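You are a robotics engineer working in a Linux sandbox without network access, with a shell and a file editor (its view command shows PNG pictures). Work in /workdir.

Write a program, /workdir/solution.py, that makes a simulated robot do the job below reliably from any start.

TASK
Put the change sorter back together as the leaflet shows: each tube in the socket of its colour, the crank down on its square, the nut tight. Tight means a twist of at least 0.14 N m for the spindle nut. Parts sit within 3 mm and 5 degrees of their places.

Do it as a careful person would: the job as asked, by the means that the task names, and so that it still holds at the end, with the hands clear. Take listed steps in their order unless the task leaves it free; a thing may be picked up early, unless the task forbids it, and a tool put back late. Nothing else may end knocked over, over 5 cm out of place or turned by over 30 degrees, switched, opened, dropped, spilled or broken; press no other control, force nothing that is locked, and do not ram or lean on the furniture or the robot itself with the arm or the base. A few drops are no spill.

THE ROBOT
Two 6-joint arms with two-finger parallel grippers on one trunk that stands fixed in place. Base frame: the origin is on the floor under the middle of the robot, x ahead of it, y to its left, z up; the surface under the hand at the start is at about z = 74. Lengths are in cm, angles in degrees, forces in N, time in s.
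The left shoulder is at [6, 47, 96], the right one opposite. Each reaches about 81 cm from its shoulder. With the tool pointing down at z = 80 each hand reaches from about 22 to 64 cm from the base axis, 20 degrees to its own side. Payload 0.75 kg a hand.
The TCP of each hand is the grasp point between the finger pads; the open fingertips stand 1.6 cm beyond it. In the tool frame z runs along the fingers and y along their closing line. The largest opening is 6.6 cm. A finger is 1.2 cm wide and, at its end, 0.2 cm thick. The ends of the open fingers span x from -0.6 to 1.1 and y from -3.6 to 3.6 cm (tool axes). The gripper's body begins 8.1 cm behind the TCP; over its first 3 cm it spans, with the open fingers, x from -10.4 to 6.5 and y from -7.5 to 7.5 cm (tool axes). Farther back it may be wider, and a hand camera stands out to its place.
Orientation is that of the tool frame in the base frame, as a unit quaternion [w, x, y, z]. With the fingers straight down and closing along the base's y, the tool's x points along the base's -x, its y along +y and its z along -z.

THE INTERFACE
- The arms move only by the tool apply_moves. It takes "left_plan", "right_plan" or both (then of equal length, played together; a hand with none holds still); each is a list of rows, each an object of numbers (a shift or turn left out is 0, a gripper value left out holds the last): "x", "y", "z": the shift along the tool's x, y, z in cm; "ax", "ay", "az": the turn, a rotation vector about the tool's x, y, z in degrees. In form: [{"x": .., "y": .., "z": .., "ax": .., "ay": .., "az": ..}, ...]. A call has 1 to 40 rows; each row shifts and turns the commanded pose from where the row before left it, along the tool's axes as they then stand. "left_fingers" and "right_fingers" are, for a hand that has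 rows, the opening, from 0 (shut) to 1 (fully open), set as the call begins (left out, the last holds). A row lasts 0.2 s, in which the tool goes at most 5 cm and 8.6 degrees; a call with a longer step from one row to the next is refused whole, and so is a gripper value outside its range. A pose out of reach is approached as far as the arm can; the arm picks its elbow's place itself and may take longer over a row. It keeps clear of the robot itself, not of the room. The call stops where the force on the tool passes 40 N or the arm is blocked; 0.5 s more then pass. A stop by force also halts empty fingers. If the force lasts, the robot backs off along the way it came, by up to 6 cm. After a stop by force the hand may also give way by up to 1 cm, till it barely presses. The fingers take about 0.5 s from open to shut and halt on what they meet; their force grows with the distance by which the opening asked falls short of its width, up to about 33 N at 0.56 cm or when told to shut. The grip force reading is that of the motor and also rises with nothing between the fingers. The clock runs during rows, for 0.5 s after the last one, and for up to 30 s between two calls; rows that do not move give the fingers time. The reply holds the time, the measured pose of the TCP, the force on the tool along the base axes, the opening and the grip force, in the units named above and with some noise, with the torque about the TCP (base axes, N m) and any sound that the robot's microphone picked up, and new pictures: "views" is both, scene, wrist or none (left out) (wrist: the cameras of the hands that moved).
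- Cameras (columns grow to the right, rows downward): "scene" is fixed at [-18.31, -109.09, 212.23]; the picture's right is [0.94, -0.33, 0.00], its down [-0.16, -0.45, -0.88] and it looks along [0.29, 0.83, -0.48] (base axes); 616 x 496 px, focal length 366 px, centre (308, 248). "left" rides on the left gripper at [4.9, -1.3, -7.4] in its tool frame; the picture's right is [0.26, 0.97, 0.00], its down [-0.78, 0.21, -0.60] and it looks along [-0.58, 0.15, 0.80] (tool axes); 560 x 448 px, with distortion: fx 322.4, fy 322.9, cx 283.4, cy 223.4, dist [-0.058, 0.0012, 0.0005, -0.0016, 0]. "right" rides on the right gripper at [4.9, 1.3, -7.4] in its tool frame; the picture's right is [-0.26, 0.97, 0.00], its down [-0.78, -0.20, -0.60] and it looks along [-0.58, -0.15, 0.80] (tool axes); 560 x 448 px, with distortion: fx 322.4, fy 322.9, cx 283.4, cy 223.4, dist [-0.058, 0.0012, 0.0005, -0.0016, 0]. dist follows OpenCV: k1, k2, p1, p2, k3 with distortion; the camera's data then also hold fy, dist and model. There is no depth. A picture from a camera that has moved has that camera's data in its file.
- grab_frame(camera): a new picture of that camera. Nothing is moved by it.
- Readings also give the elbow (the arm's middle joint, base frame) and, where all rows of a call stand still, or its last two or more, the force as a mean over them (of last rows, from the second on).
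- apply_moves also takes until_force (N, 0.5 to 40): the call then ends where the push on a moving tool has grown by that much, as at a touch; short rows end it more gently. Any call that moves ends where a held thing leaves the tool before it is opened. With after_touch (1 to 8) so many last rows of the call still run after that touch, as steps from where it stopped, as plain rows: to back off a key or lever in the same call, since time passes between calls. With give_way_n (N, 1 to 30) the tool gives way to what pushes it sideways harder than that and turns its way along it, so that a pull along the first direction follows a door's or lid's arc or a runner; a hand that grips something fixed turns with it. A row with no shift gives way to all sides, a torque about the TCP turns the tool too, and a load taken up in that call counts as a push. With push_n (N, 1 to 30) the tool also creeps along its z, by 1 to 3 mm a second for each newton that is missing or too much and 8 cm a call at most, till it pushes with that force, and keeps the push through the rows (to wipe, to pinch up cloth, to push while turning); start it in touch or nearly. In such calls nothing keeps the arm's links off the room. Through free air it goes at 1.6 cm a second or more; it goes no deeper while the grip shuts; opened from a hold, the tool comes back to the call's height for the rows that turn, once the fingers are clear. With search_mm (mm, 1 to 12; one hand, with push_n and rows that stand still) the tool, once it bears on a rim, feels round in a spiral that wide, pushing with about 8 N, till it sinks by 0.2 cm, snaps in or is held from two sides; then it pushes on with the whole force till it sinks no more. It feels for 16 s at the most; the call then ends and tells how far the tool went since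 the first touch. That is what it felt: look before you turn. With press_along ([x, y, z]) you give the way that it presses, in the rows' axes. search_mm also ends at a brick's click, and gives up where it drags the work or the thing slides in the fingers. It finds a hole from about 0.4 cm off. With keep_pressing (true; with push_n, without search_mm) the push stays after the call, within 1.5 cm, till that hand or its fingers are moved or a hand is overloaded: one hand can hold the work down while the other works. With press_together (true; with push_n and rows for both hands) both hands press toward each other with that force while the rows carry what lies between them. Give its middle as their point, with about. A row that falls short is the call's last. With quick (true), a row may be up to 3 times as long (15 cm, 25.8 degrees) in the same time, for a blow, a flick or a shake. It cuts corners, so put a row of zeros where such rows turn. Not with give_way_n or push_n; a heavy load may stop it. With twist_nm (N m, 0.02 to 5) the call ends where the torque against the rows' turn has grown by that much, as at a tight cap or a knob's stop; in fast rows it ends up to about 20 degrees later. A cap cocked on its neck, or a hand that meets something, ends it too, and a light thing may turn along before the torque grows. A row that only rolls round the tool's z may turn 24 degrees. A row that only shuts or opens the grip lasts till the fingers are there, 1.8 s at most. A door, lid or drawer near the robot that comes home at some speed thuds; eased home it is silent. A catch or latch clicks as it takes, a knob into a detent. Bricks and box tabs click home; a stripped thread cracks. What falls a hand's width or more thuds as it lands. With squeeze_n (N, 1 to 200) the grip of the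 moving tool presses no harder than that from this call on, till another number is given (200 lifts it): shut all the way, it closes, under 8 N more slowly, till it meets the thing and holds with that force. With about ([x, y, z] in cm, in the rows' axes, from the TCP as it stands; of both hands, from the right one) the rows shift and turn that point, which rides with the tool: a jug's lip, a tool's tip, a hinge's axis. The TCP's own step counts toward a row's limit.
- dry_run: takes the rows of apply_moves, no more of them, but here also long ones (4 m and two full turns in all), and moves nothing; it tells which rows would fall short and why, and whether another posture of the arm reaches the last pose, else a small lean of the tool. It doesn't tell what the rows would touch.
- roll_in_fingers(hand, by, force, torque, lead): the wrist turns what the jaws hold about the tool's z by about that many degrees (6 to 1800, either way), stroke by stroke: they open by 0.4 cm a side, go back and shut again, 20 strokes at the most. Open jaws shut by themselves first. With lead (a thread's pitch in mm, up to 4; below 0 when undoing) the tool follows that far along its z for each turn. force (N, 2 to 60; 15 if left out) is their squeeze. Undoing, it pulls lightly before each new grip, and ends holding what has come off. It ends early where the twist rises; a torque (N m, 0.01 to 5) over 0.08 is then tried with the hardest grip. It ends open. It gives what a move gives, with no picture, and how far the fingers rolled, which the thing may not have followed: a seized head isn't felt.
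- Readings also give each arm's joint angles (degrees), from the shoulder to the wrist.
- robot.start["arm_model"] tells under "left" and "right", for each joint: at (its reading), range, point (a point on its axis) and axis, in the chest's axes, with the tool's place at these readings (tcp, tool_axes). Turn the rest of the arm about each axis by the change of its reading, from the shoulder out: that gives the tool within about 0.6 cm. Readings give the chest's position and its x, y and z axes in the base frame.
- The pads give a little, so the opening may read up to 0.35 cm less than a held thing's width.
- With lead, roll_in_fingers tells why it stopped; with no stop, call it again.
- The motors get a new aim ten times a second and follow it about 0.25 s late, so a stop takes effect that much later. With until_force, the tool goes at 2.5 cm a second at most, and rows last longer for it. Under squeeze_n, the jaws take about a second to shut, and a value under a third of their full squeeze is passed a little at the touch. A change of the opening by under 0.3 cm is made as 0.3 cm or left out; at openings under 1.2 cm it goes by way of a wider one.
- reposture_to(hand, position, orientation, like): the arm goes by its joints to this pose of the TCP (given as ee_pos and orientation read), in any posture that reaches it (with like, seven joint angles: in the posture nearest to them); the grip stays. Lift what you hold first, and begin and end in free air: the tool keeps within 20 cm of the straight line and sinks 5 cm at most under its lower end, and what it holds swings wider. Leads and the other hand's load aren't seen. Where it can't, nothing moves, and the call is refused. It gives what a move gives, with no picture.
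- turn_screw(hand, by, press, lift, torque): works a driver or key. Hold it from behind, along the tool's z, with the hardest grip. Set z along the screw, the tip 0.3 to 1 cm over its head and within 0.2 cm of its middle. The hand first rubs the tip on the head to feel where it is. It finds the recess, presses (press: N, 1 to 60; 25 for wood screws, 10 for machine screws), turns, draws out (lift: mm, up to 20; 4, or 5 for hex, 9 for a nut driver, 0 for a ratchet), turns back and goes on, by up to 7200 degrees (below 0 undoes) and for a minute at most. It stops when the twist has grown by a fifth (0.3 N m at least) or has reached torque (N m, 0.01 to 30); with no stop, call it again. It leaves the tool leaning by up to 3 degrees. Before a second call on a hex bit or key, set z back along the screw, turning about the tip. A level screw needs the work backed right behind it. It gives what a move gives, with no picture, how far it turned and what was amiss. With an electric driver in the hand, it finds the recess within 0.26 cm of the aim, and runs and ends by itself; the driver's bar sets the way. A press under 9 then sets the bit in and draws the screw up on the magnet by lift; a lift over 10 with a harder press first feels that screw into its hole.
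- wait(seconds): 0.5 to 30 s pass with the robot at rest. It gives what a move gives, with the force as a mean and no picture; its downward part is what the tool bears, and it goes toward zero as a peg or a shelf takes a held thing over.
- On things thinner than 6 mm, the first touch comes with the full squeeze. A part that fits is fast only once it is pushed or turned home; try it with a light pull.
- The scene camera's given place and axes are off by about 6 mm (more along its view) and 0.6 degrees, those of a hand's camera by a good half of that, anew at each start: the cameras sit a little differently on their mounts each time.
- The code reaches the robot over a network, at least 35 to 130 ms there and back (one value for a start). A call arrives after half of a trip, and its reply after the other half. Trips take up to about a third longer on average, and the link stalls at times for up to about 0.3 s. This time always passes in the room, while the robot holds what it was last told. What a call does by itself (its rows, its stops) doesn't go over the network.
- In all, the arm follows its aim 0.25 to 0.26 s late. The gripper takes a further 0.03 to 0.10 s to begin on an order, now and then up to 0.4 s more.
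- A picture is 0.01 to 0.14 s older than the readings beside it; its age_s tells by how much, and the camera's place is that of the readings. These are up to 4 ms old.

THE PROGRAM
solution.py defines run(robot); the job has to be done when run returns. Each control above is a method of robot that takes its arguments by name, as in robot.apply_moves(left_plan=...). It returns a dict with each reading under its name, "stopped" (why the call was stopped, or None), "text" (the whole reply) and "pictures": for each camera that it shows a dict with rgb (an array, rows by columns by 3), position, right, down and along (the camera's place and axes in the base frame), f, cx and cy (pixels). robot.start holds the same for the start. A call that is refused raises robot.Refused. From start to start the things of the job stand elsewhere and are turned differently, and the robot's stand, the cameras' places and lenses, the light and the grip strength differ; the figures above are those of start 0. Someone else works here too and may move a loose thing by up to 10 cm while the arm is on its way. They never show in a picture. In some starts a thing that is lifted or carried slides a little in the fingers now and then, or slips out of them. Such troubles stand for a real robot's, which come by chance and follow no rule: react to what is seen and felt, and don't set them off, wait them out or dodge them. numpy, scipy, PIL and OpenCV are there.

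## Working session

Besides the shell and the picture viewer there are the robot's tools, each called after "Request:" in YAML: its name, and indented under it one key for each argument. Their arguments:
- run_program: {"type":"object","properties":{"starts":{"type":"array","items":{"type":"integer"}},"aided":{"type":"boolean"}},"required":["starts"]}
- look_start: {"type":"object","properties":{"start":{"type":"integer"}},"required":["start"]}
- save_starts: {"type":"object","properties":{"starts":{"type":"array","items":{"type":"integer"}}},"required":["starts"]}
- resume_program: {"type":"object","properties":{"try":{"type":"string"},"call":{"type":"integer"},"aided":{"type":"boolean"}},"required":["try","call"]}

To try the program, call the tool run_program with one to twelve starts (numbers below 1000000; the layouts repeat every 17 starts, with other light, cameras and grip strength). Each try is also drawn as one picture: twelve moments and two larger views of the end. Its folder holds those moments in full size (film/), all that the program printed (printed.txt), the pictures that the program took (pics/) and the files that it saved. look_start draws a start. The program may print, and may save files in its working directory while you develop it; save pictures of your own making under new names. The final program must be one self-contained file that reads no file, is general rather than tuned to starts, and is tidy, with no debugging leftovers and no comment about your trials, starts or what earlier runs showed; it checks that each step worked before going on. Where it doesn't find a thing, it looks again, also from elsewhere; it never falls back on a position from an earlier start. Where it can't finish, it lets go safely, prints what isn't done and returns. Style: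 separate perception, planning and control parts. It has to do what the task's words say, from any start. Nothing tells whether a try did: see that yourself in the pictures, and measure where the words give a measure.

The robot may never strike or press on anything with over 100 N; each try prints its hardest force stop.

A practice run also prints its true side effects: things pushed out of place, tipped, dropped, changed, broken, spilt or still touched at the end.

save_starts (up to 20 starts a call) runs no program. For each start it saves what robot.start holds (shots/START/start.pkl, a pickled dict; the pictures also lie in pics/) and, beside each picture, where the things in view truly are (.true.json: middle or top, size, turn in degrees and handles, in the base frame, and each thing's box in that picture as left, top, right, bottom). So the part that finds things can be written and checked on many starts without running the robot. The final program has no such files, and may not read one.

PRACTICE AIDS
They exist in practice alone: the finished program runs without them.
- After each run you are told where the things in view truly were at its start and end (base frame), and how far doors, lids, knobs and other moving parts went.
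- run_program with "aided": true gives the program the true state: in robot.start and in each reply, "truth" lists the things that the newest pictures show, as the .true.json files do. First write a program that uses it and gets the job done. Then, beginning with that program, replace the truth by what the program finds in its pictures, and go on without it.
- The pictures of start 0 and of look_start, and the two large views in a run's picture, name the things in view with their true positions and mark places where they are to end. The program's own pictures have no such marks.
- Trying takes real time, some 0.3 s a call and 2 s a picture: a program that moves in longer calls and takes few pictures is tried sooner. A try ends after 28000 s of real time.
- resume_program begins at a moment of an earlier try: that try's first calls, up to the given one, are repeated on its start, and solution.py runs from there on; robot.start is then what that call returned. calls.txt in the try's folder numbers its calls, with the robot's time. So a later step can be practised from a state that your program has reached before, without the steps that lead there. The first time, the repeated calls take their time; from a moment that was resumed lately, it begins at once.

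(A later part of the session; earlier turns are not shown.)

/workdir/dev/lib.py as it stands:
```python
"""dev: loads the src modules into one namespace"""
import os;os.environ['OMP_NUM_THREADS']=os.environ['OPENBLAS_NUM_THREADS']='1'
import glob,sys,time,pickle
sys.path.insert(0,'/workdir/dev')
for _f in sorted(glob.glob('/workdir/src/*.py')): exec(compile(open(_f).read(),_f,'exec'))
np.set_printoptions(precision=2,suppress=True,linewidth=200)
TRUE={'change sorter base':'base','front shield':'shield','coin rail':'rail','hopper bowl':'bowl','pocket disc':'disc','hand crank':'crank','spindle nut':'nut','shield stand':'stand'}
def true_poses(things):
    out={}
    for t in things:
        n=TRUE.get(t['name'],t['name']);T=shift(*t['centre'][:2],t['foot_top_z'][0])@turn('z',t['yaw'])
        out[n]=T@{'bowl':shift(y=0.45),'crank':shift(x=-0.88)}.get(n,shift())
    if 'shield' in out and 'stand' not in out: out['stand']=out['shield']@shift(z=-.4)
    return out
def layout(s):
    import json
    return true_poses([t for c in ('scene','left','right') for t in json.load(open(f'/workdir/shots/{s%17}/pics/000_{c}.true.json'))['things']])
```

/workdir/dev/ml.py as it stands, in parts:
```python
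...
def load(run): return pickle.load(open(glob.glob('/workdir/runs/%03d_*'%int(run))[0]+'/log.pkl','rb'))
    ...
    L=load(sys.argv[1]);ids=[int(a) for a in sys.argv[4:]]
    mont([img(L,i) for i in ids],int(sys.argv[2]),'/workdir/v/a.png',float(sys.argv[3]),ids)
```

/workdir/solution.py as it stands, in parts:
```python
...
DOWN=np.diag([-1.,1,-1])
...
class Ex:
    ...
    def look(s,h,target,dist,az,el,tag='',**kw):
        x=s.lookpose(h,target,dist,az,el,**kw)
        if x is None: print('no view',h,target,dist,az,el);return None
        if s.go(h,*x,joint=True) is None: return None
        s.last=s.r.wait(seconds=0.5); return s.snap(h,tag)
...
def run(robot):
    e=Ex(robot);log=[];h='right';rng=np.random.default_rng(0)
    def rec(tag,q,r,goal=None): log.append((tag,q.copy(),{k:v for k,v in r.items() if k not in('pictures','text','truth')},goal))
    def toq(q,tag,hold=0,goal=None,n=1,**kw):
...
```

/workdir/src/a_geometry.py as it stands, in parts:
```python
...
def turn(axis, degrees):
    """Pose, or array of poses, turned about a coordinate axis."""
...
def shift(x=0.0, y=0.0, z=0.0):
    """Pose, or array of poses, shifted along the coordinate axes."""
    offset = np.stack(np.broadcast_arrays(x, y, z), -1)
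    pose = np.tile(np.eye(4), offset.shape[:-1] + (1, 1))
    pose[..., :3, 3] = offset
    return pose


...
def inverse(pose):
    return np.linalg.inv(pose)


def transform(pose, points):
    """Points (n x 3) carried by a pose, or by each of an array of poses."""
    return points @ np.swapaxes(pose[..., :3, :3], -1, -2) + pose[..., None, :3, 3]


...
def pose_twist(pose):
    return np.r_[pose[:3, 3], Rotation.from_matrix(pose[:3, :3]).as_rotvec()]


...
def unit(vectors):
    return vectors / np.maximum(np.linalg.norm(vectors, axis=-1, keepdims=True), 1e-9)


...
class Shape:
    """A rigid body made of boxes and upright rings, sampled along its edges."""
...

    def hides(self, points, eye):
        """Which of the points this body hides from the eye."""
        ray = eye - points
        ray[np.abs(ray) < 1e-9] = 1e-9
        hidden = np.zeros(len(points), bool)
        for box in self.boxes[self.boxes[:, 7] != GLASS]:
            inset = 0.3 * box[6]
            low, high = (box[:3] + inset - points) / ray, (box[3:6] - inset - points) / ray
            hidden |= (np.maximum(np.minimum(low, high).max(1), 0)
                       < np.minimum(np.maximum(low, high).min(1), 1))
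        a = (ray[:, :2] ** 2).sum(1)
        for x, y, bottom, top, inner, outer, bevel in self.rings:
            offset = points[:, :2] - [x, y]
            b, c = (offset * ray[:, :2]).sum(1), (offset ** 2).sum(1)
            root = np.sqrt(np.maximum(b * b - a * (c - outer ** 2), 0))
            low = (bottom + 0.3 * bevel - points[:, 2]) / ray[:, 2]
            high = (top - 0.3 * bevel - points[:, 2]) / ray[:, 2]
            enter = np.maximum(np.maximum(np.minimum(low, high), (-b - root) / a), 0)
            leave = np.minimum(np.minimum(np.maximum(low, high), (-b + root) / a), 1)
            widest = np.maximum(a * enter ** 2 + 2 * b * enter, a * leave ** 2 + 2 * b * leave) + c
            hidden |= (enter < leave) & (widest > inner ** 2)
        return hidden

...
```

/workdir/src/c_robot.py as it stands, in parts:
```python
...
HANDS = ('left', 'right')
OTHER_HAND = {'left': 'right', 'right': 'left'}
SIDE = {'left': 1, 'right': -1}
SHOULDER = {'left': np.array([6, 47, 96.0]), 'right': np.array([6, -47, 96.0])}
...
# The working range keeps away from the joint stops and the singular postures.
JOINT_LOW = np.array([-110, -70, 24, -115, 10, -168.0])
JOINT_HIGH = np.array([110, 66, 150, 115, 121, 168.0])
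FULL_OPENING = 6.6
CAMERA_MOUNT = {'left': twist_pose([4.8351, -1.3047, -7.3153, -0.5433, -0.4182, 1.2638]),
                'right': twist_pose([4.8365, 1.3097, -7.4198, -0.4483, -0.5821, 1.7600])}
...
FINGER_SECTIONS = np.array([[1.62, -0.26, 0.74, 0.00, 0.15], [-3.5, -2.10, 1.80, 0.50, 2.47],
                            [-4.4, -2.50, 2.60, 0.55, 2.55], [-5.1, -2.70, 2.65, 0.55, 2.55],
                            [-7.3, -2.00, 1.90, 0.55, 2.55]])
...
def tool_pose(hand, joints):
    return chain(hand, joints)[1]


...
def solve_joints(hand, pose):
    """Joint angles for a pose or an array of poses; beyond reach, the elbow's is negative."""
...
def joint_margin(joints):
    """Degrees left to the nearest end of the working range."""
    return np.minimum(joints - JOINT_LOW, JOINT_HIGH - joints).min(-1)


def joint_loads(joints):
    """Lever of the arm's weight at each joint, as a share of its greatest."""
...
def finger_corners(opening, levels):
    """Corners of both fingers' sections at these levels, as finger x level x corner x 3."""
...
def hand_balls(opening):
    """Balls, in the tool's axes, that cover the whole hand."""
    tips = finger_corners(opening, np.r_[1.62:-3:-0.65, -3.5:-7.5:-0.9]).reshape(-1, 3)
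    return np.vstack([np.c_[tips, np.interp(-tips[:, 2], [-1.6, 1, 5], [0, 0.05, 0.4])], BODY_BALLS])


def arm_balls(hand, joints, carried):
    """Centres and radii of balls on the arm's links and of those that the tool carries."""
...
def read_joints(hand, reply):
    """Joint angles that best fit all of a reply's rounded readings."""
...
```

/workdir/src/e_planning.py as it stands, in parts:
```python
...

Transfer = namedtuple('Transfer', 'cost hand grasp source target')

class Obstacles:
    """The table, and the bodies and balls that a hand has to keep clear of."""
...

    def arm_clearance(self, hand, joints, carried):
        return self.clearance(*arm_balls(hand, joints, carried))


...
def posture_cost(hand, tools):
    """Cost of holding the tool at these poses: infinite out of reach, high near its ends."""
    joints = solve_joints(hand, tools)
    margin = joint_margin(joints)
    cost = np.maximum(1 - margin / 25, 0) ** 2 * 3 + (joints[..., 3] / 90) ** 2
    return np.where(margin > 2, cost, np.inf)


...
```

```bash
cd /workdir && python3 - <<'E'
s=open('/workdir/src/c_robot.py').read()
s=s.replace("JOINT_LOW = np.array([-110, -70, 24, -115, 10, -168.0])\nJOINT_HIGH = np.array([110, 66, 150, 115, 121, 168.0])","JOINT_LOW = np.array([-110, -70, 20, -120, 8, -170.0])\nJOINT_HIGH = np.array([110, 70, 150, 120, 123, 170.0])")
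open('/workdir/src/c_robot.py','w').write(s)
s=open('/workdir/src/e_planning.py').read()
s=s.replace("""    cost = np.maximum(1 - margin / 25, 0) ** 2 * 3 + (joints[..., 3] / 90) ** 2
    return np.where(margin > 2, cost, np.inf)""","""    cost = 12 / (np.maximum(margin, 0) + 1) + (joints[..., 3] / 90) ** 2
    return np.where(margin > 0.3, cost, np.inf)""")
s+='''
def joint_line(hand, start, goal, step, angle_step=7.0):
    """Joint angles in a straight line to the goal, so close that the tool moves a step at most."""
    tools = tool_pose(hand, np.linspace(start, goal, 9))
    moves = [gap(a, b) for a, b in zip(tools, tools[1:])]
    count = int(8 * (np.max(moves, 0) / [step, angle_step]).max()) + 1
    return np.linspace(start, goal, count + 1)[1:]


def plan_route(hand, start, goal, carried, obstacles):
    """Way points in joint angles that lead clear of the obstacles to the goal, or None."""
    ends = np.array([start, goal])
    end_room = obstacles.arm_clearance(hand, ends, carried)
    end_places = tool_pose(hand, ends)[:, :3, 3]

    def is_free(first, second):
        joints = joint_line(hand, first, second, 1.5, 5.0)
        travelled = np.linalg.norm(tool_pose(hand, joints)[:, None, :3, 3] - end_places, axis=2)
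        needed = np.minimum((np.minimum(end_room, 1.0) - 0.3 + 0.25 * travelled).min(1), 2.5)
        return (obstacles.arm_clearance(hand, joints, carried) >= needed).all()

    def detours(joints):
        tool = tool_pose(hand, joints)
        inward = unit(SHOULDER[hand][:2] - tool[:2, 3])
        options = [solve_joints(hand, shift(*(back * inward), up) @ tool @ shift(z=-draw))
                   for up, back, draw in product((0, 5, 11, 18, 26), (0, 7, 16), (0, 6))]
        return [option for option in options if joint_margin(option) > 1]

    if is_free(start, goal):
        return [goal]
    exits = [start] + [via for via in detours(start) if is_free(start, via)]
    entries = [goal] + [via for via in detours(goal) if is_free(via, goal)]
    routes = [[out, into, goal] for out, into in product(exits, entries)]
    routes.sort(key=lambda route: np.linalg.norm(np.diff([start, *route], axis=0)[:, :5], axis=1).sum())
    routes = routes[:120] + [[out, resting_joints(hand), into, goal] for out, into, _ in routes[::7]]
    for route in routes:
        if all(is_free(first, second) for first, second in zip(route[:-2], route[1:-1])):
            return route
    return None


def resting_joints(hand):
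    return solve_joints(hand, shift(24, 48 * SIDE[hand], 108) @ DOWN)


def plan_view(hand, joints, lens, points, weights, distances, obstacles, random, opening=FULL_OPENING):
    """Tool poses, best first, from which the hand's camera sees the most of the points."""
    count = 4000
    aims = points[random.choice(len(points), count, p=weights / weights.sum())]
    aims += 0.5 * (np.average(points, 0, weights) - aims) * (np.ptp(points, axis=0).max() < 40)
    cameras = (shift(*aims.T) @ turn('z', random.uniform(0, 360, count))
               @ turn('y', 180 - random.uniform(0, 62, count)) @ turn('z', random.uniform(0, 360, count))
               @ shift(z=-random.uniform(*distances, count)) @ turn('x', random.uniform(-18, 4, count)))
    tools = cameras @ inverse(CAMERA_MOUNT[hand])
    angles = solve_joints(hand, tools)
    usable = np.flatnonzero(joint_margin(angles) > 8)
    usable = usable[obstacles.arm_clearance(hand, angles[usable], hand_balls(opening)) > 2.9]
    if not len(usable):
        return []
    local = transform(inverse(cameras[usable]), points)
    ranges = np.linalg.norm(local, axis=2)
    hidden = lens.finger_mask(CAMERA_MOUNT[hand], opening, 12)
    worth = weights * lens.sees(local, hidden, 15) * np.minimum(distances[0] / ranges, 1)
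    ease = 1 - np.abs(angles[usable] - joints).max(1) / 900
    scores = {}
    for i in np.argsort(-worth.sum(1) * ease)[:40]:
        eye = cameras[usable[i], :3, 3]
        scores[usable[i]] = ease[i] * (worth[i] * ~obstacles.hides(points, eye)).sum()
    return [tools[i] for i in sorted(scores, key=scores.get, reverse=True)[:6]]

'''
s=s.replace('''    def arm_clearance(self''','''    def hides(self, points, eye):
        """Which of the points something hides from the eye."""
        rays = unit(eye - points)
        hidden = np.zeros(len(points), bool)
        for shape, pose in self.bodies:
            local = transform(inverse(pose), np.vstack([points + 0.5 * rays, eye]))
            hidden |= shape.hides(local[:-1], local[-1])
        if self.balls is not None:
            offsets = self.balls[0][:, None] - points
            along = np.clip((offsets * rays).sum(2), 0, np.linalg.norm(eye - points, axis=1))
            misses = np.linalg.norm(offsets - along[..., None] * rays, axis=2)
            hidden |= (misses < self.balls[1][:, None] + 0.4).any(0)
        return hidden

    def arm_clearance(self''')
open('/workdir/src/e_planning.py','w').write(s)
E
cat > src/d_perception.py <<'E'

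# =============================================================================
# Perception
# =============================================================================

class Lens:
    """Projection of a hand camera."""

    def __init__(self, data):
        self.focal = np.array([data['f'], data.get('fy', data['f'])])
        self.centre = np.array([data['cx'], data['cy']])
        self.distortion = np.array(data.get('dist', np.zeros(5)), float)
        self.size = np.array(data['rgb'].shape[1::-1])

    def project(self, points):
        x, y = np.moveaxis(points[..., :2] / np.maximum(points[..., 2:], 0.3), -1, 0)
        k1, k2, p1, p2, k3 = self.distortion
        r = np.minimum(x * x + y * y, 2.5)
        gain = 1 + r * (k1 + r * (k2 + r * k3))
        bent = np.stack([x * gain + 2 * p1 * x * y + p2 * (r + 2 * x * x),
                         y * gain + 2 * p2 * x * y + p1 * (r + 2 * y * y)], -1)
        return bent * self.focal + self.centre

    def rays(self, pixels):
        matrix = np.r_[np.c_[np.diag(self.focal), self.centre], [[0, 0, 1]]]
        flat = cv2.undistortPoints(np.reshape(pixels, (-1, 1, 2)).astype(float), matrix, self.distortion)
        return np.c_[flat[:, 0], np.ones(len(flat))]

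    def sees(self, points, mask, border=4):
        """Which of the points, in the camera's axes, fall on unmasked pixels."""
        pixels = self.project(points)
        inside = (points[..., 2] > 2) & ((pixels > border) & (pixels < self.size - 1 - border)).all(-1)
        columns, rows = np.moveaxis(np.where(inside[..., None], pixels, 0).astype(int), -1, 0)
        return inside & ~mask[rows, columns]

    def finger_mask(self, tool_camera, opening, margin):
        """The pixels that a hand's fingers cover, for a camera at this pose in its tool's frame."""
        mask = np.zeros(self.size[::-1], np.uint8)
        for finger in finger_corners(opening, FINGER_SECTIONS[:, 0]):
            for section in zip(finger, finger[1:]):
                points = transform(inverse(tool_camera), np.vstack(section))
                if points[:, 2].max() > 1:
                    cv2.fillConvexPoly(mask, cv2.convexHull(self.project(points).astype(np.int32)), 1)
        return cv2.dilate(mask, np.ones((2 * margin + 1,) * 2, np.uint8)) > 0

E
cat > src/f_control.py <<'E'

# =============================================================================
# Control
# =============================================================================

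class Trouble(Exception):
    """A step did not go as planned."""


class Arm:
    """Drives one soft arm in joint angles, making up for its sag and its friction."""

    SAG = np.array([0, 1.3, 0.5, 0, 0, 0])
    FRICTION = np.array([0.25, 0.3, 0.3, 0.2, 0.25, 0.2])
    LOADED_FRICTION = np.array([0, 0.5, 0.25, 0, 0, 0])
    COMMAND_LOW = np.array([-174, -103, 15, -174, -104, -174])
    COMMAND_HIGH = np.array([174, 69.8, 177, 174, 125, 174])

    def __init__(self, robot, hand):
        self.robot, self.hand = robot, hand
        self.bias = np.zeros(6)
        self.heading = np.zeros(6)
        self._note(robot.start)
        self.aim = self.command = self.joints

    def _note(self, reply):
        self.reply = reply
        self.joints = read_joints(self.hand, reply)
        self.opening = reply[self.hand + '_gripper_width']
        return reply

    def _command_for(self, joints, heading):
        loads = joint_loads(joints)
        friction = self.FRICTION + self.LOADED_FRICTION * np.abs(loads)
        return np.clip(joints - self.bias - self.SAG * loads + friction * heading,
                       self.COMMAND_LOW, self.COMMAND_HIGH)

    def take_over(self):
        """Sets the commanded pose outright, to where it holds the arm as it stands."""
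        self.aim, self.heading = self.joints, np.zeros(6)
        self.command = self._command_for(self.aim, self.heading)
        pose = tool_pose(self.hand, self.command)
        orientation = np.roll(Rotation.from_matrix(pose[:3, :3]).as_quat(), 1)
        self._note(self.robot.reposture_to(hand=self.hand, position=pose[:3, 3].tolist(),
                                           orientation=orientation.tolist()))

    def _rows_to(self, command):
        """Rows from the last commanded pose to this one."""
        rows = []
        for joints in joint_line(self.hand, self.command, command, 4.8, 8.3):
            twist = pose_twist(inverse(tool_pose(self.hand, self.command)) @ tool_pose(self.hand, joints))
            values = np.r_[twist[:3], np.degrees(twist[3:])].tolist()
            rows.append(dict(zip(('x', 'y', 'z', 'ax', 'ay', 'az'), values)))
            self.command = joints
        return rows

    def _send(self, rows, **options):
        for first in range(0, len(rows), 40):
            last = first + 40 >= len(rows)
            chosen = {key: value for key, value in options.items() if last or key != 'views'}
            self._note(self.robot.apply_moves(**{self.hand + '_plan': rows[first:first + 40]}, **chosen))
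            stop = self.reply['stopped']
            if stop:
                self.take_over()
                raise Trouble(f'the {self.hand} arm was stopped ({stop})')
        return self.reply

    def follow(self, path, free=True, pause=0, **options):
        """Moves through these joint angles, one to a row; in free air it learns the joints' lag."""
        rows, previous = [], self.joints if free else self.aim
        moved = np.zeros(6, bool)
        for joints in path:
            change = joints - previous
            moved |= np.abs(change) > 0.05
            self.heading = np.clip(self.heading + change / 0.06, -1, 1)
            rows += self._rows_to(self._command_for(joints, self.heading))
            previous = self.aim = joints
        self._send(rows + [{}] * pause, **options)
        if free:
            self.bias += np.where(moved, np.clip(self.joints - self.aim, -0.6, 0.6), 0) * 0.8
        return self.reply

    def hold(self, rows=1, **options):
        """Stands still for some rows."""
        return self._send([{}] * rows, **options)

    def set_fingers(self, opening, **options):
        return self.hold(2, **{self.hand + '_fingers': min(opening / FULL_OPENING, 1.0)}, **options)

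E
cat > dev/rec.py <<'E'

# ---- dev only: recorder
import pickle as _pk, time as _tm
class Rec:
    def __init__(s,robot):
        s._r=robot;s.Refused=robot.Refused;s.start=robot.start;s.n=0;s.f=open('rec.pkl','wb');s.t0=_tm.time();s._put('start',{},robot.start)
    def _put(s,name,kw,r):
        r=dict(r)
        if r.get('pictures'): r['pictures']={k:{**v,'rgb':cv2.imencode('.png',v['rgb'],[cv2.IMWRITE_PNG_COMPRESSION,1])[1]} for k,v in r['pictures'].items()}
        _pk.dump((name,kw,r,_tm.time()-s.t0),s.f);s.f.flush()
    def note(s,tag,x): _pk.dump(('note',tag,x,_tm.time()-s.t0),s.f);s.f.flush()
    def __getattr__(s,name):
        def call(**kw):
            s.n+=1;r=getattr(s._r,name)(**kw);s._put(name,kw,r);return r
        return call
E
cat >> dev/lib.py <<'E'
def records(run):
    d=run if os.path.isdir(str(run)) else glob.glob('/workdir/runs/%s*'%run)[0]
    out=[]
    with open(d+'/rec.pkl','rb') as f:
        while True:
            try: x=pickle.load(f)
            except (EOFError,pickle.UnpicklingError): break
            if x[0]!='note' and x[2].get('pictures'):
                for v in x[2]['pictures'].values(): v['rgb']=cv2.imdecode(v['rgb'],1)
            out.append(x)
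    return out
def montage(ims,cols,path='/workdir/v/a.png',scale=1,labels=None):
    ims=[cv2.resize(i,None,fx=scale,fy=scale,interpolation=cv2.INTER_AREA if scale<1 else cv2.INTER_CUBIC) for i in ims]
    h=max(i.shape[0] for i in ims);w=max(i.shape[1] for i in ims);out=np.zeros((h*-(-len(ims)//cols),w*cols,3),np.uint8)
    for k,i in enumerate(ims):
        y,x=k//cols*h,k%cols*w;out[y:y+i.shape[0],x:x+i.shape[1]]=i[:,:,::-1]
        cv2.putText(out,str(k if labels is None else labels[k]),(x+2,y+14),0,0.5,(0,255,255),1)
    cv2.imwrite(path,out)
E
cat > dev/e8.py <<'E'
def run(robot):
    robot=Rec(robot);rng=np.random.default_rng(int(robot.start['left_ee_pos'][0]*100))
    arms={h:Arm(robot,h) for h in HANDS};lens={h:Lens(robot.start['pictures'][h]) for h in HANDS}
    blanket=Shape(5,Box((20,95),(-70,70),(0,19.5),ANY),Box((68,100),(-70,70),(0,28),ANY))
    def obst(h): return Obstacles(74,[(blanket,shift(z=74))],arm_balls(OTHER_HAND[h],arms[OTHER_HAND[h]].joints,hand_balls(6.6)[::5]))
    def go(h,q,**kw):
        a=arms[h];r=plan_route(h,a.joints,q,hand_balls(6.6),obst(h))
        if r is None: return False
        path=np.vstack([joint_line(h,x,y,4) for x,y in zip([a.joints]+r,r)]);a.follow(path,**kw);robot.note('move',(h,a.aim,a.command,a.heading,a.joints,a.bias.copy()));return True
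    for h in HANDS: arms[h].take_over()
    for h in HANDS: go(h,resting_joints(h))
    pts=np.array([(x,y,76.) for x in np.arange(22,82,4) for y in np.arange(-56,62,4)]);seen=np.zeros(len(pts))
    for h in HANDS:
        for k in range(5):
            w=0.3**seen*(pts[:,1]*SIDE[h]>-8)+1e-9
            ob=obst(h);ob.hides=lambda p,e:np.zeros(len(p),bool)
            for t in plan_view(h,arms[h].joints,lens[h],pts,w,(38,46),ob,rng):
                if go(h,solve_joints(h,t),pause=2,views='wrist'): break
            loc=transform(inverse(t@CAMERA_MOUNT[h]),pts);seen+=lens[h].sees(loc,lens[h].finger_mask(CAMERA_MOUNT[h],6.6,12),15)*np.minimum(45/np.linalg.norm(loc,axis=1),1)**2
            if k==2:
                for o in (5.0,3.4,1.8,6.6): arms[h].set_fingers(o,**({'views':'wrist'} if o<6 else {}))
        go(h,resting_joints(h))
    print('unseen',(seen<0.3).mean().round(2),'real s',round(_tm.time()-robot.t0),'cpu',round(_tm.process_time(),1))
E
cat src/*.py dev/rec.py dev/e8.py > solution.py; python3 -c "import solution"
```

```text
(no output)
```

Request:
run_program:
  starts: [17,18]

```text
start 17: the program ran to its end; ended at 79 s after 26 calls; force stops 0; side effects: none; picture: runs/012_start17/film.png
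truly, at the start (base frame, cm): change sorter base middle [36.8, 13.2, 83.5], turned 97.0 degrees; dime tube middle [38.3, 54.4, 77.7], turned -87.0 degrees; penny tube middle [38.5, 27.2, 77.7], turned -52.0 degrees; nickel tube middle [29.9, 28.6, 77.7], turned 161.0 degrees; quarter tube middle [66.2, 26.7, 77.7], turned 159.0 degrees; front shield middle [56.8, 43.4, 78.2], turned -85.0 degrees; coin rail middle [39.1, 41.3, 74.8], turned -86.0 degrees; hopper bowl middle [56.4, -3.9, 75.9], turned -29.0 degrees; pocket disc middle [46.9, -20.5, 76.7], turned 18.0 degrees; hand crank middle [32.8, -28.8, 75.6], turned 143.0 degrees; spindle nut middle [37.6, -9.6, 74.7], turned -20.0 degrees; shield stand middle [56.9, 43.4, 75.1], turned -85.0 degrees
truly, at the end (base frame, cm): change sorter base middle [36.8, 13.2, 83.5], turned 97.0 degrees; dime tube middle [38.3, 54.4, 77.7], turned -87.0 degrees; penny tube middle [38.5, 27.2, 77.7], turned -52.0 degrees; nickel tube middle [29.9, 28.6, 77.7], turned 161.0 degrees; quarter tube middle [66.2, 26.7, 77.7], turned 159.0 degrees; front shield middle [56.8, 43.4, 78.2], turned -85.0 degrees; coin rail middle [39.1, 41.3, 74.8], turned -86.0 degrees; hopper bowl middle [56.4, -3.9, 75.9], turned -29.0 degrees; pocket disc middle [46.9, -20.5, 76.7], turned 18.0 degrees; hand crank middle [32.8, -28.8, 75.6], turned 143.0 degrees; spindle nut middle [37.6, -9.6, 74.7], turned -20.0 degrees
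unseen 0.0 real s 73 cpu 5.1

start 18: the program ran to its end; ended at 72 s after 25 calls; force stops 0; side effects: none; picture: runs/012_start18/film.png
truly, at the start (base frame, cm): change sorter base middle [54.0, -0.4, 83.5], turned -6.0 degrees; dime tube middle [38.5, 35.0, 77.7], turned 16.0 degrees; penny tube middle [46.9, 41.7, 77.7], turned 174.0 degrees; nickel tube middle [51.2, 20.0, 77.7], turned -97.0 degrees; quarter tube middle [33.8, 2.6, 77.7], turned -138.0 degrees; front shield middle [69.4, 20.8, 78.2], turned -74.0 degrees; coin rail middle [36.2, 16.2, 74.8], turned -180.0 degrees; hopper bowl middle [52.9, -22.4, 75.9], turned -163.0 degrees; pocket disc middle [51.7, -44.9, 76.7], turned 21.0 degrees; hand crank middle [32.3, -17.6, 75.6], turned -24.0 degrees; spindle nut middle [41.3, -15.3, 74.7], turned 109.0 degrees
truly, at the end (base frame, cm): change sorter base middle [54.0, -0.4, 83.5], turned -6.0 degrees; dime tube middle [38.5, 35.0, 77.7], turned 16.0 degrees; penny tube middle [46.9, 41.7, 77.7], turned 174.0 degrees; nickel tube middle [51.2, 20.0, 77.7], turned -97.0 degrees; quarter tube middle [33.8, 2.6, 77.7], turned -138.0 degrees; front shield middle [69.4, 20.8, 78.2], turned -74.0 degrees; coin rail middle [36.2, 16.2, 74.8], turned -180.0 degrees; hopper bowl middle [52.9, -22.4, 75.9], turned -163.0 degrees; pocket disc middle [51.7, -44.9, 76.7], turned 21.0 degrees; hand crank middle [32.3, -17.6, 75.6], turned -24.0 degrees; spindle nut middle [41.3, -15.3, 74.7], turned 109.0 degrees
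unseen 0.0 real s 69 cpu 5.9
```

```bash
cd /workdir/dev && python3 - <<'E'
from lib import *
R=records('012_start18');ims=[];t=0;c=0
for n,kw,r,tm in R:
    if n=='note':
        h,aim,cmd,hd,q,b=r;print('   ',h,'err',q-aim,'bias',b,'pos',tool_pose(h,q)[:3,3]-tool_pose(h,aim)[:3,3]);continue
    print(n,len(kw.get('left_plan',kw.get('right_plan',[]))),'sim %.1f real %.1f'%(r['clock']-c,tm-t),list(r.get('pictures',{})));t=tm;c=r['clock']
    if n!='start': ims+=[p['rgb'] for p in r.get('pictures',{}).values()]
montage(ims,4,scale=0.7)
E
```

```text
start 0 sim 0.0 real 0.1 ['scene', 'right', 'left']
reposture_to 0 sim 0.8 real 0.7 []
reposture_to 0 sim 0.8 real 0.5 []
apply_moves 11 sim 2.7 real 2.1 []
    left err [-0.25  0.11 -0.18  0.14 -0.07 -0.28] bias [-0.2   0.08 -0.14  0.   -0.05 -0.22] pos [ 0.1  -0.03  0.06]
apply_moves 13 sim 3.2 real 2.4 []
    right err [-0.22 -0.1   0.27 -0.1  -0.06 -0.12] bias [-0.18 -0.08  0.21  0.   -0.05 -0.1 ] pos [-0.08 -0.1  -0.11]
apply_moves 16 sim 4.2 real 5.7 ['left']
    left err [ 0.41  0.09  0.35 -0.13 -0.18  0.28] bias [ 0.13  0.16  0.14 -0.11 -0.2   0.  ] pos [ 0.12  0.18 -0.2 ]
apply_moves 8 sim 2.4 real 2.9 ['left']
    left err [-0.23 -0.05 -0.02 -0.26  0.31  0.12] bias [-0.05  0.12  0.13 -0.32 -0.2   0.1 ] pos [-0.2   0.1   0.06]
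apply_moves 40 sim 10.3 real 9.7 []
apply_moves 7 sim 2.0 real 2.6 ['left']
    left err [ 0.39 -0.44  1.08  0.76 -0.38  0.65] bias [ 0.26 -0.23  0.61  0.16 -0.5   0.58] pos [-0.53  0.14 -0.33]
apply_moves 2 sim 1.1 real 1.5 ['left']
apply_moves 2 sim 1.4 real 1.7 ['left']
apply_moves 2 sim 1.2 real 1.4 ['left']
apply_moves 2 sim 1.3 real 1.2 []
apply_moves 25 sim 6.1 real 5.6 ['left']
    left err [-0.27 -0.25  1.01 -0.05 -0.1   0.03] bias [ 0.05 -0.43  1.09  0.12 -0.59  0.6 ] pos [-0.32 -0.22 -0.37]
apply_moves 19 sim 4.7 real 4.4 ['left']
    left err [-0.1   0.19 -1.06  0.32  0.96 -0.92] bias [-0.03 -0.28  0.61  0.38 -0.59  0.12] pos [ 0.06 -0.05  0.48]
apply_moves 26 sim 5.8 real 4.4 []
    left err [ 0.28  0.17 -0.7  -0.35  1.09 -0.28] bias [ 0.19 -0.15  0.13  0.1  -0.11 -0.1 ] pos [-0.14 -0.04  0.31]
apply_moves 11 sim 3.1 real 3.3 ['right']
    right err [ 0.29  0.28 -0.42 -0.26  0.13  0.26] bias [ 0.05  0.14 -0.12 -0.21  0.06  0.11] pos [ 0.1  -0.05 -0.02]
apply_moves 9 sim 2.7 real 2.7 ['right']
    right err [ 0.32  0.04  0.21 -0.11  0.01 -0.04] bias [ 0.31  0.17  0.05 -0.21  0.07  0.07] pos [-0.09  0.15 -0.12]
apply_moves 20 sim 4.9 real 4.2 ['right']
    right err [-0.27  0.05 -0.04  0.4  -0.1  -0.06] bias [ 0.09  0.22  0.01  0.12 -0.01  0.03] pos [ 0.03 -0.03 -0.07]
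apply_moves 2 sim 1.4 real 1.5 ['right']
apply_moves 2 sim 1.1 real 1.4 ['right']
apply_moves 2 sim 1.2 real 1.4 ['right']
apply_moves 2 sim 1.2 real 0.8 []
apply_moves 16 sim 4.0 real 3.5 ['right']
    right err [ 0.11 -0.03 -0.1  -0.17  0.07  0.1 ] bias [ 0.18  0.19 -0.06 -0.02  0.05  0.11] pos [0.   0.01 0.05]
apply_moves 8 sim 2.4 real 2.5 ['right']
    right err [ 0.06 -0.1   0.4  -0.19 -0.51 -0.12] bias [ 0.23  0.12  0.25 -0.17 -0.36  0.02] pos [-0.   -0.03 -0.19]
apply_moves 5 sim 1.6 real 1.1 []
    right err [ 0.16 -0.37  0.1   0.26  0.56 -0.02] bias [ 0.35 -0.17  0.33  0.05  0.08  0.  ] pos [-0.29  0.16  0.07]
```

View /workdir/v/a.png

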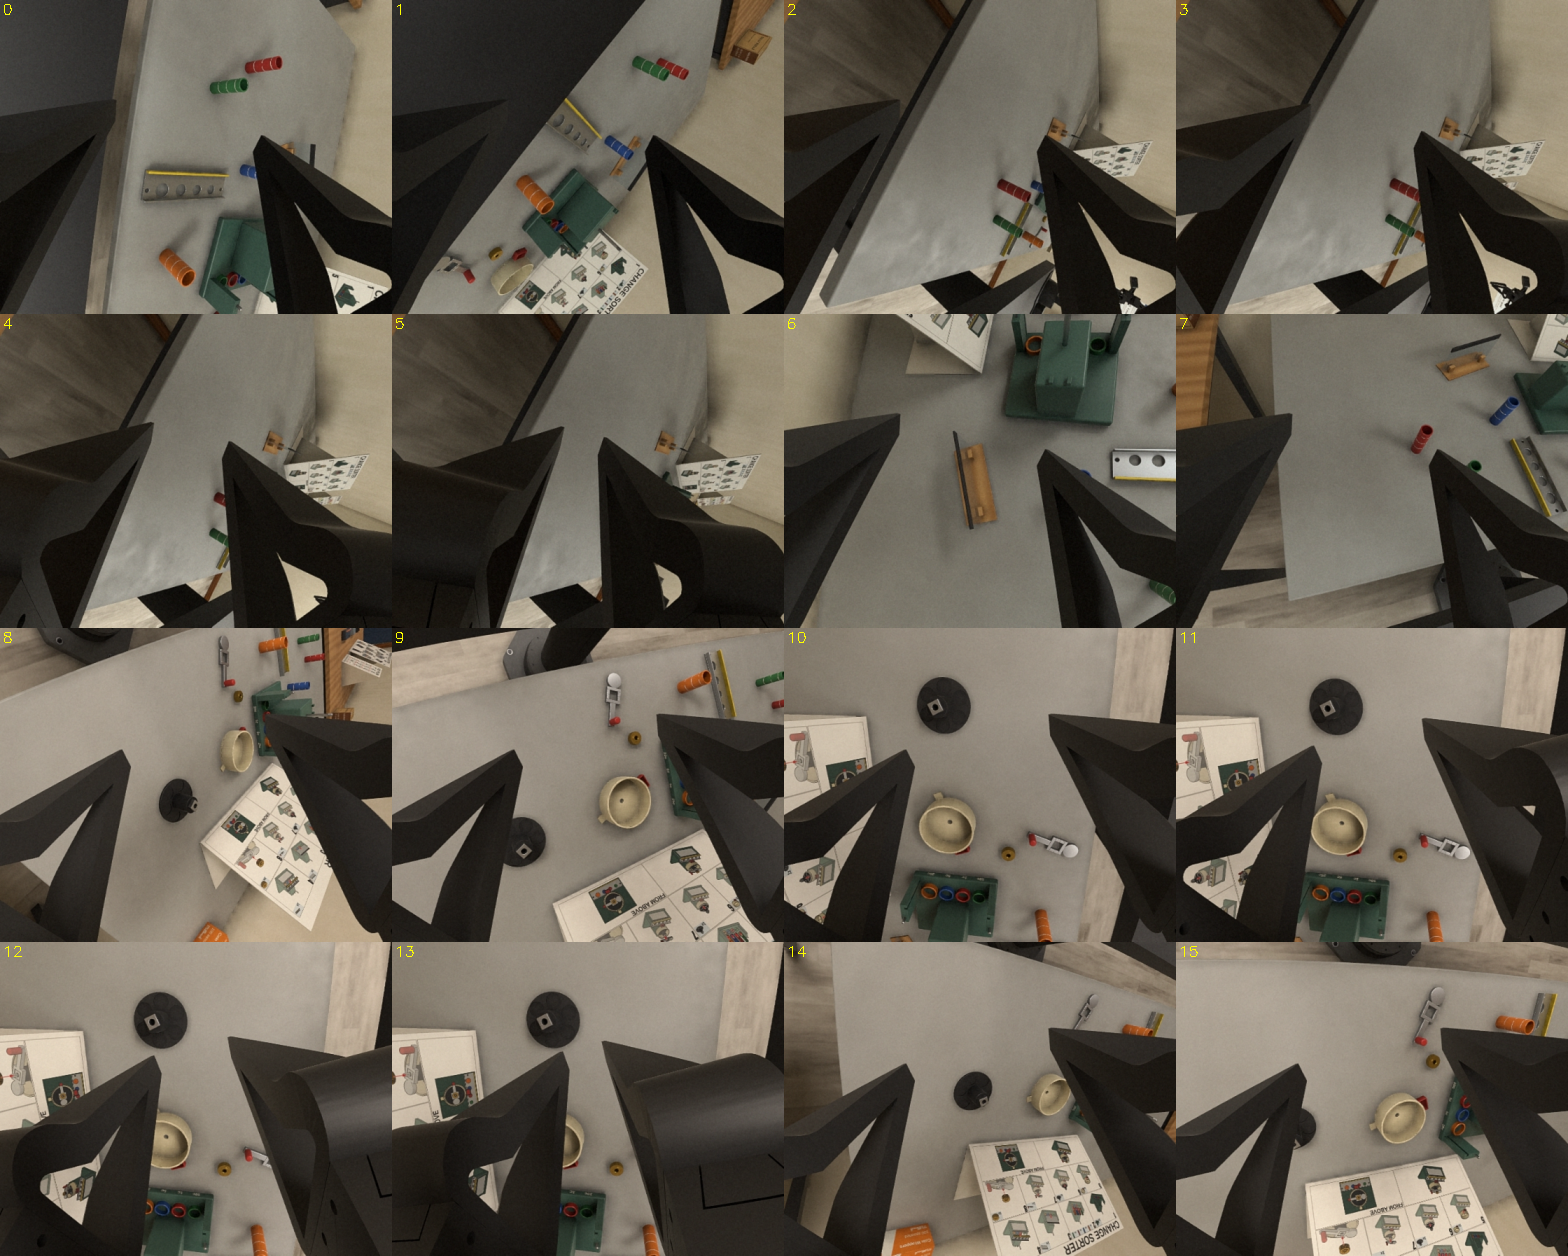

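```bash
cd /workdir && python3 - <<'E'
s=open('/workdir/src/e_planning.py').read()
i=s.index('def plan_view')
s=s[:i]+'''def plan_view(hand, joints, lens, points, weights, style, obstacles, random):
    """Joint angles, best first, at which the hand's camera sees the most of the points."""
    count = 4000
    aims = points[random.choice(len(points), count, p=weights / weights.sum())]
    aims += random.uniform(0, 1, (count, 1)) * (np.average(points, 0, weights) - aims)
    cameras = (shift(*aims.T) @ turn('z', random.uniform(0, 360, count))
               @ turn('y', 180 - random.uniform(*style.slants, count))
               @ turn('z', random.uniform(0, 360, count))
               @ shift(z=-random.uniform(*style.distances, count))
               @ turn('x', random.uniform(-18, 4, count)))
    angles = solve_joints(hand, cameras @ inverse(CAMERA_MOUNT[hand]))
    usable = (joint_margin(angles) > 8) & (cameras[:, 0, 3] > 22) & (np.abs(cameras[:, 1, 3]) < 56)
    usable[usable] = obstacles.arm_clearance(hand, angles[usable], hand_balls(FULL_OPENING)) > 2.9
    cameras, angles = cameras[usable], angles[usable]

    sights = cameras[:, None, :3, 3] - points
    ranges = np.linalg.norm(sights, axis=2)
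    slants = np.degrees(np.arccos(sights[..., 2] / ranges))
    fingers = lens.finger_mask(CAMERA_MOUNT[hand], FULL_OPENING, 12)
    worth = (weights * lens.sees(transform(inverse(cameras), points), fingers, 15)
             * np.minimum(style.distances[0] / ranges, 1) * (slants < style.slants[1] + 18))
    ease = 1 - np.abs(angles - joints).max(1, initial=0) / 400
    scores = {i: ease[i] * (worth[i] * ~obstacles.hides(points, cameras[i, :3, 3])).sum()
              for i in np.argsort(-worth.sum(1) * ease)[:40]}
    return [angles[i] for i in sorted(scores, key=scores.get, reverse=True)[:6]]

'''
s=s.replace("Transfer = namedtuple(","""# The spans of distance, and of angle from the vertical, from which to look.
ViewStyle = namedtuple('ViewStyle', 'distances slants')
SURVEY_VIEW = ViewStyle((38, 46), (0, 30))
CLOSE_VIEW = ViewStyle((20, 34), (5, 40))
SIDE_VIEW = ViewStyle((20, 42), (35, 70))

Transfer = namedtuple(""")
open('/workdir/src/e_planning.py','w').write(s)
E
cat > dev/e8.py <<'E'
def run(robot):
    robot=Rec(robot);rng=np.random.default_rng(int(robot.start['left_ee_pos'][0]*100))
    arms={h:Arm(robot,h) for h in HANDS};lens={h:Lens(robot.start['pictures'][h]) for h in HANDS}
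    blanket=Shape(5,Box((20,95),(-70,70),(0,19.5),GLASS),Box((68,100),(-70,70),(0,28),GLASS))
    def obst(h): return Obstacles(74,[(blanket,shift(z=74))],arm_balls(OTHER_HAND[h],arms[OTHER_HAND[h]].joints,hand_balls(6.6)[::5]))
    def go(h,q,**kw):
        a=arms[h];r=plan_route(h,a.joints,q,hand_balls(6.6),obst(h))
        if r is None: return False
        path=np.vstack([joint_line(h,x,y,4.4,7.6) for x,y in zip([a.joints]+r,r)]);a.follow(path,**kw);robot.note('move',(h,a.aim,a.command,a.heading,a.joints,a.bias.copy()));return True
    for h in HANDS: arms[h].take_over()
    go('right',resting_joints('right'))
    pts=np.array([(x,y,76.) for x in np.arange(24,82,4) for y in np.arange(-52,58,4)]);seen=np.zeros(len(pts))
    for h in HANDS:
        for k in range(5):
            w=0.3**seen*(pts[:,1]*SIDE[h]>-8)+1e-9;o=(6.6,5.2)[k%2]
            for q in plan_view(h,arms[h].joints,lens[h],pts,w,SURVEY_VIEW,obst(h),rng):
                if go(h,q,pause=2,views='wrist',**{h+'_fingers':o/6.6}): break
            C=tool_pose(h,q)@CAMERA_MOUNT[h];loc=transform(inverse(C),pts);d=np.linalg.norm(loc,axis=1)
            seen+=lens[h].sees(loc,lens[h].finger_mask(CAMERA_MOUNT[h],o,12),15)*np.minimum(45/d,1)**2*((C[2,3]-76)/d>0.66)
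        if h=='left': go(h,resting_joints(h))
    print('unseen',(seen<0.3).mean().round(2),'real s',round(_tm.time()-robot.t0),'cpu',round(_tm.process_time(),1),'t0',round(robot.t0%10000))
E
cat src/*.py dev/rec.py dev/e8.py > solution.py; python3 -c "import solution"
```

```text
(no output)
```

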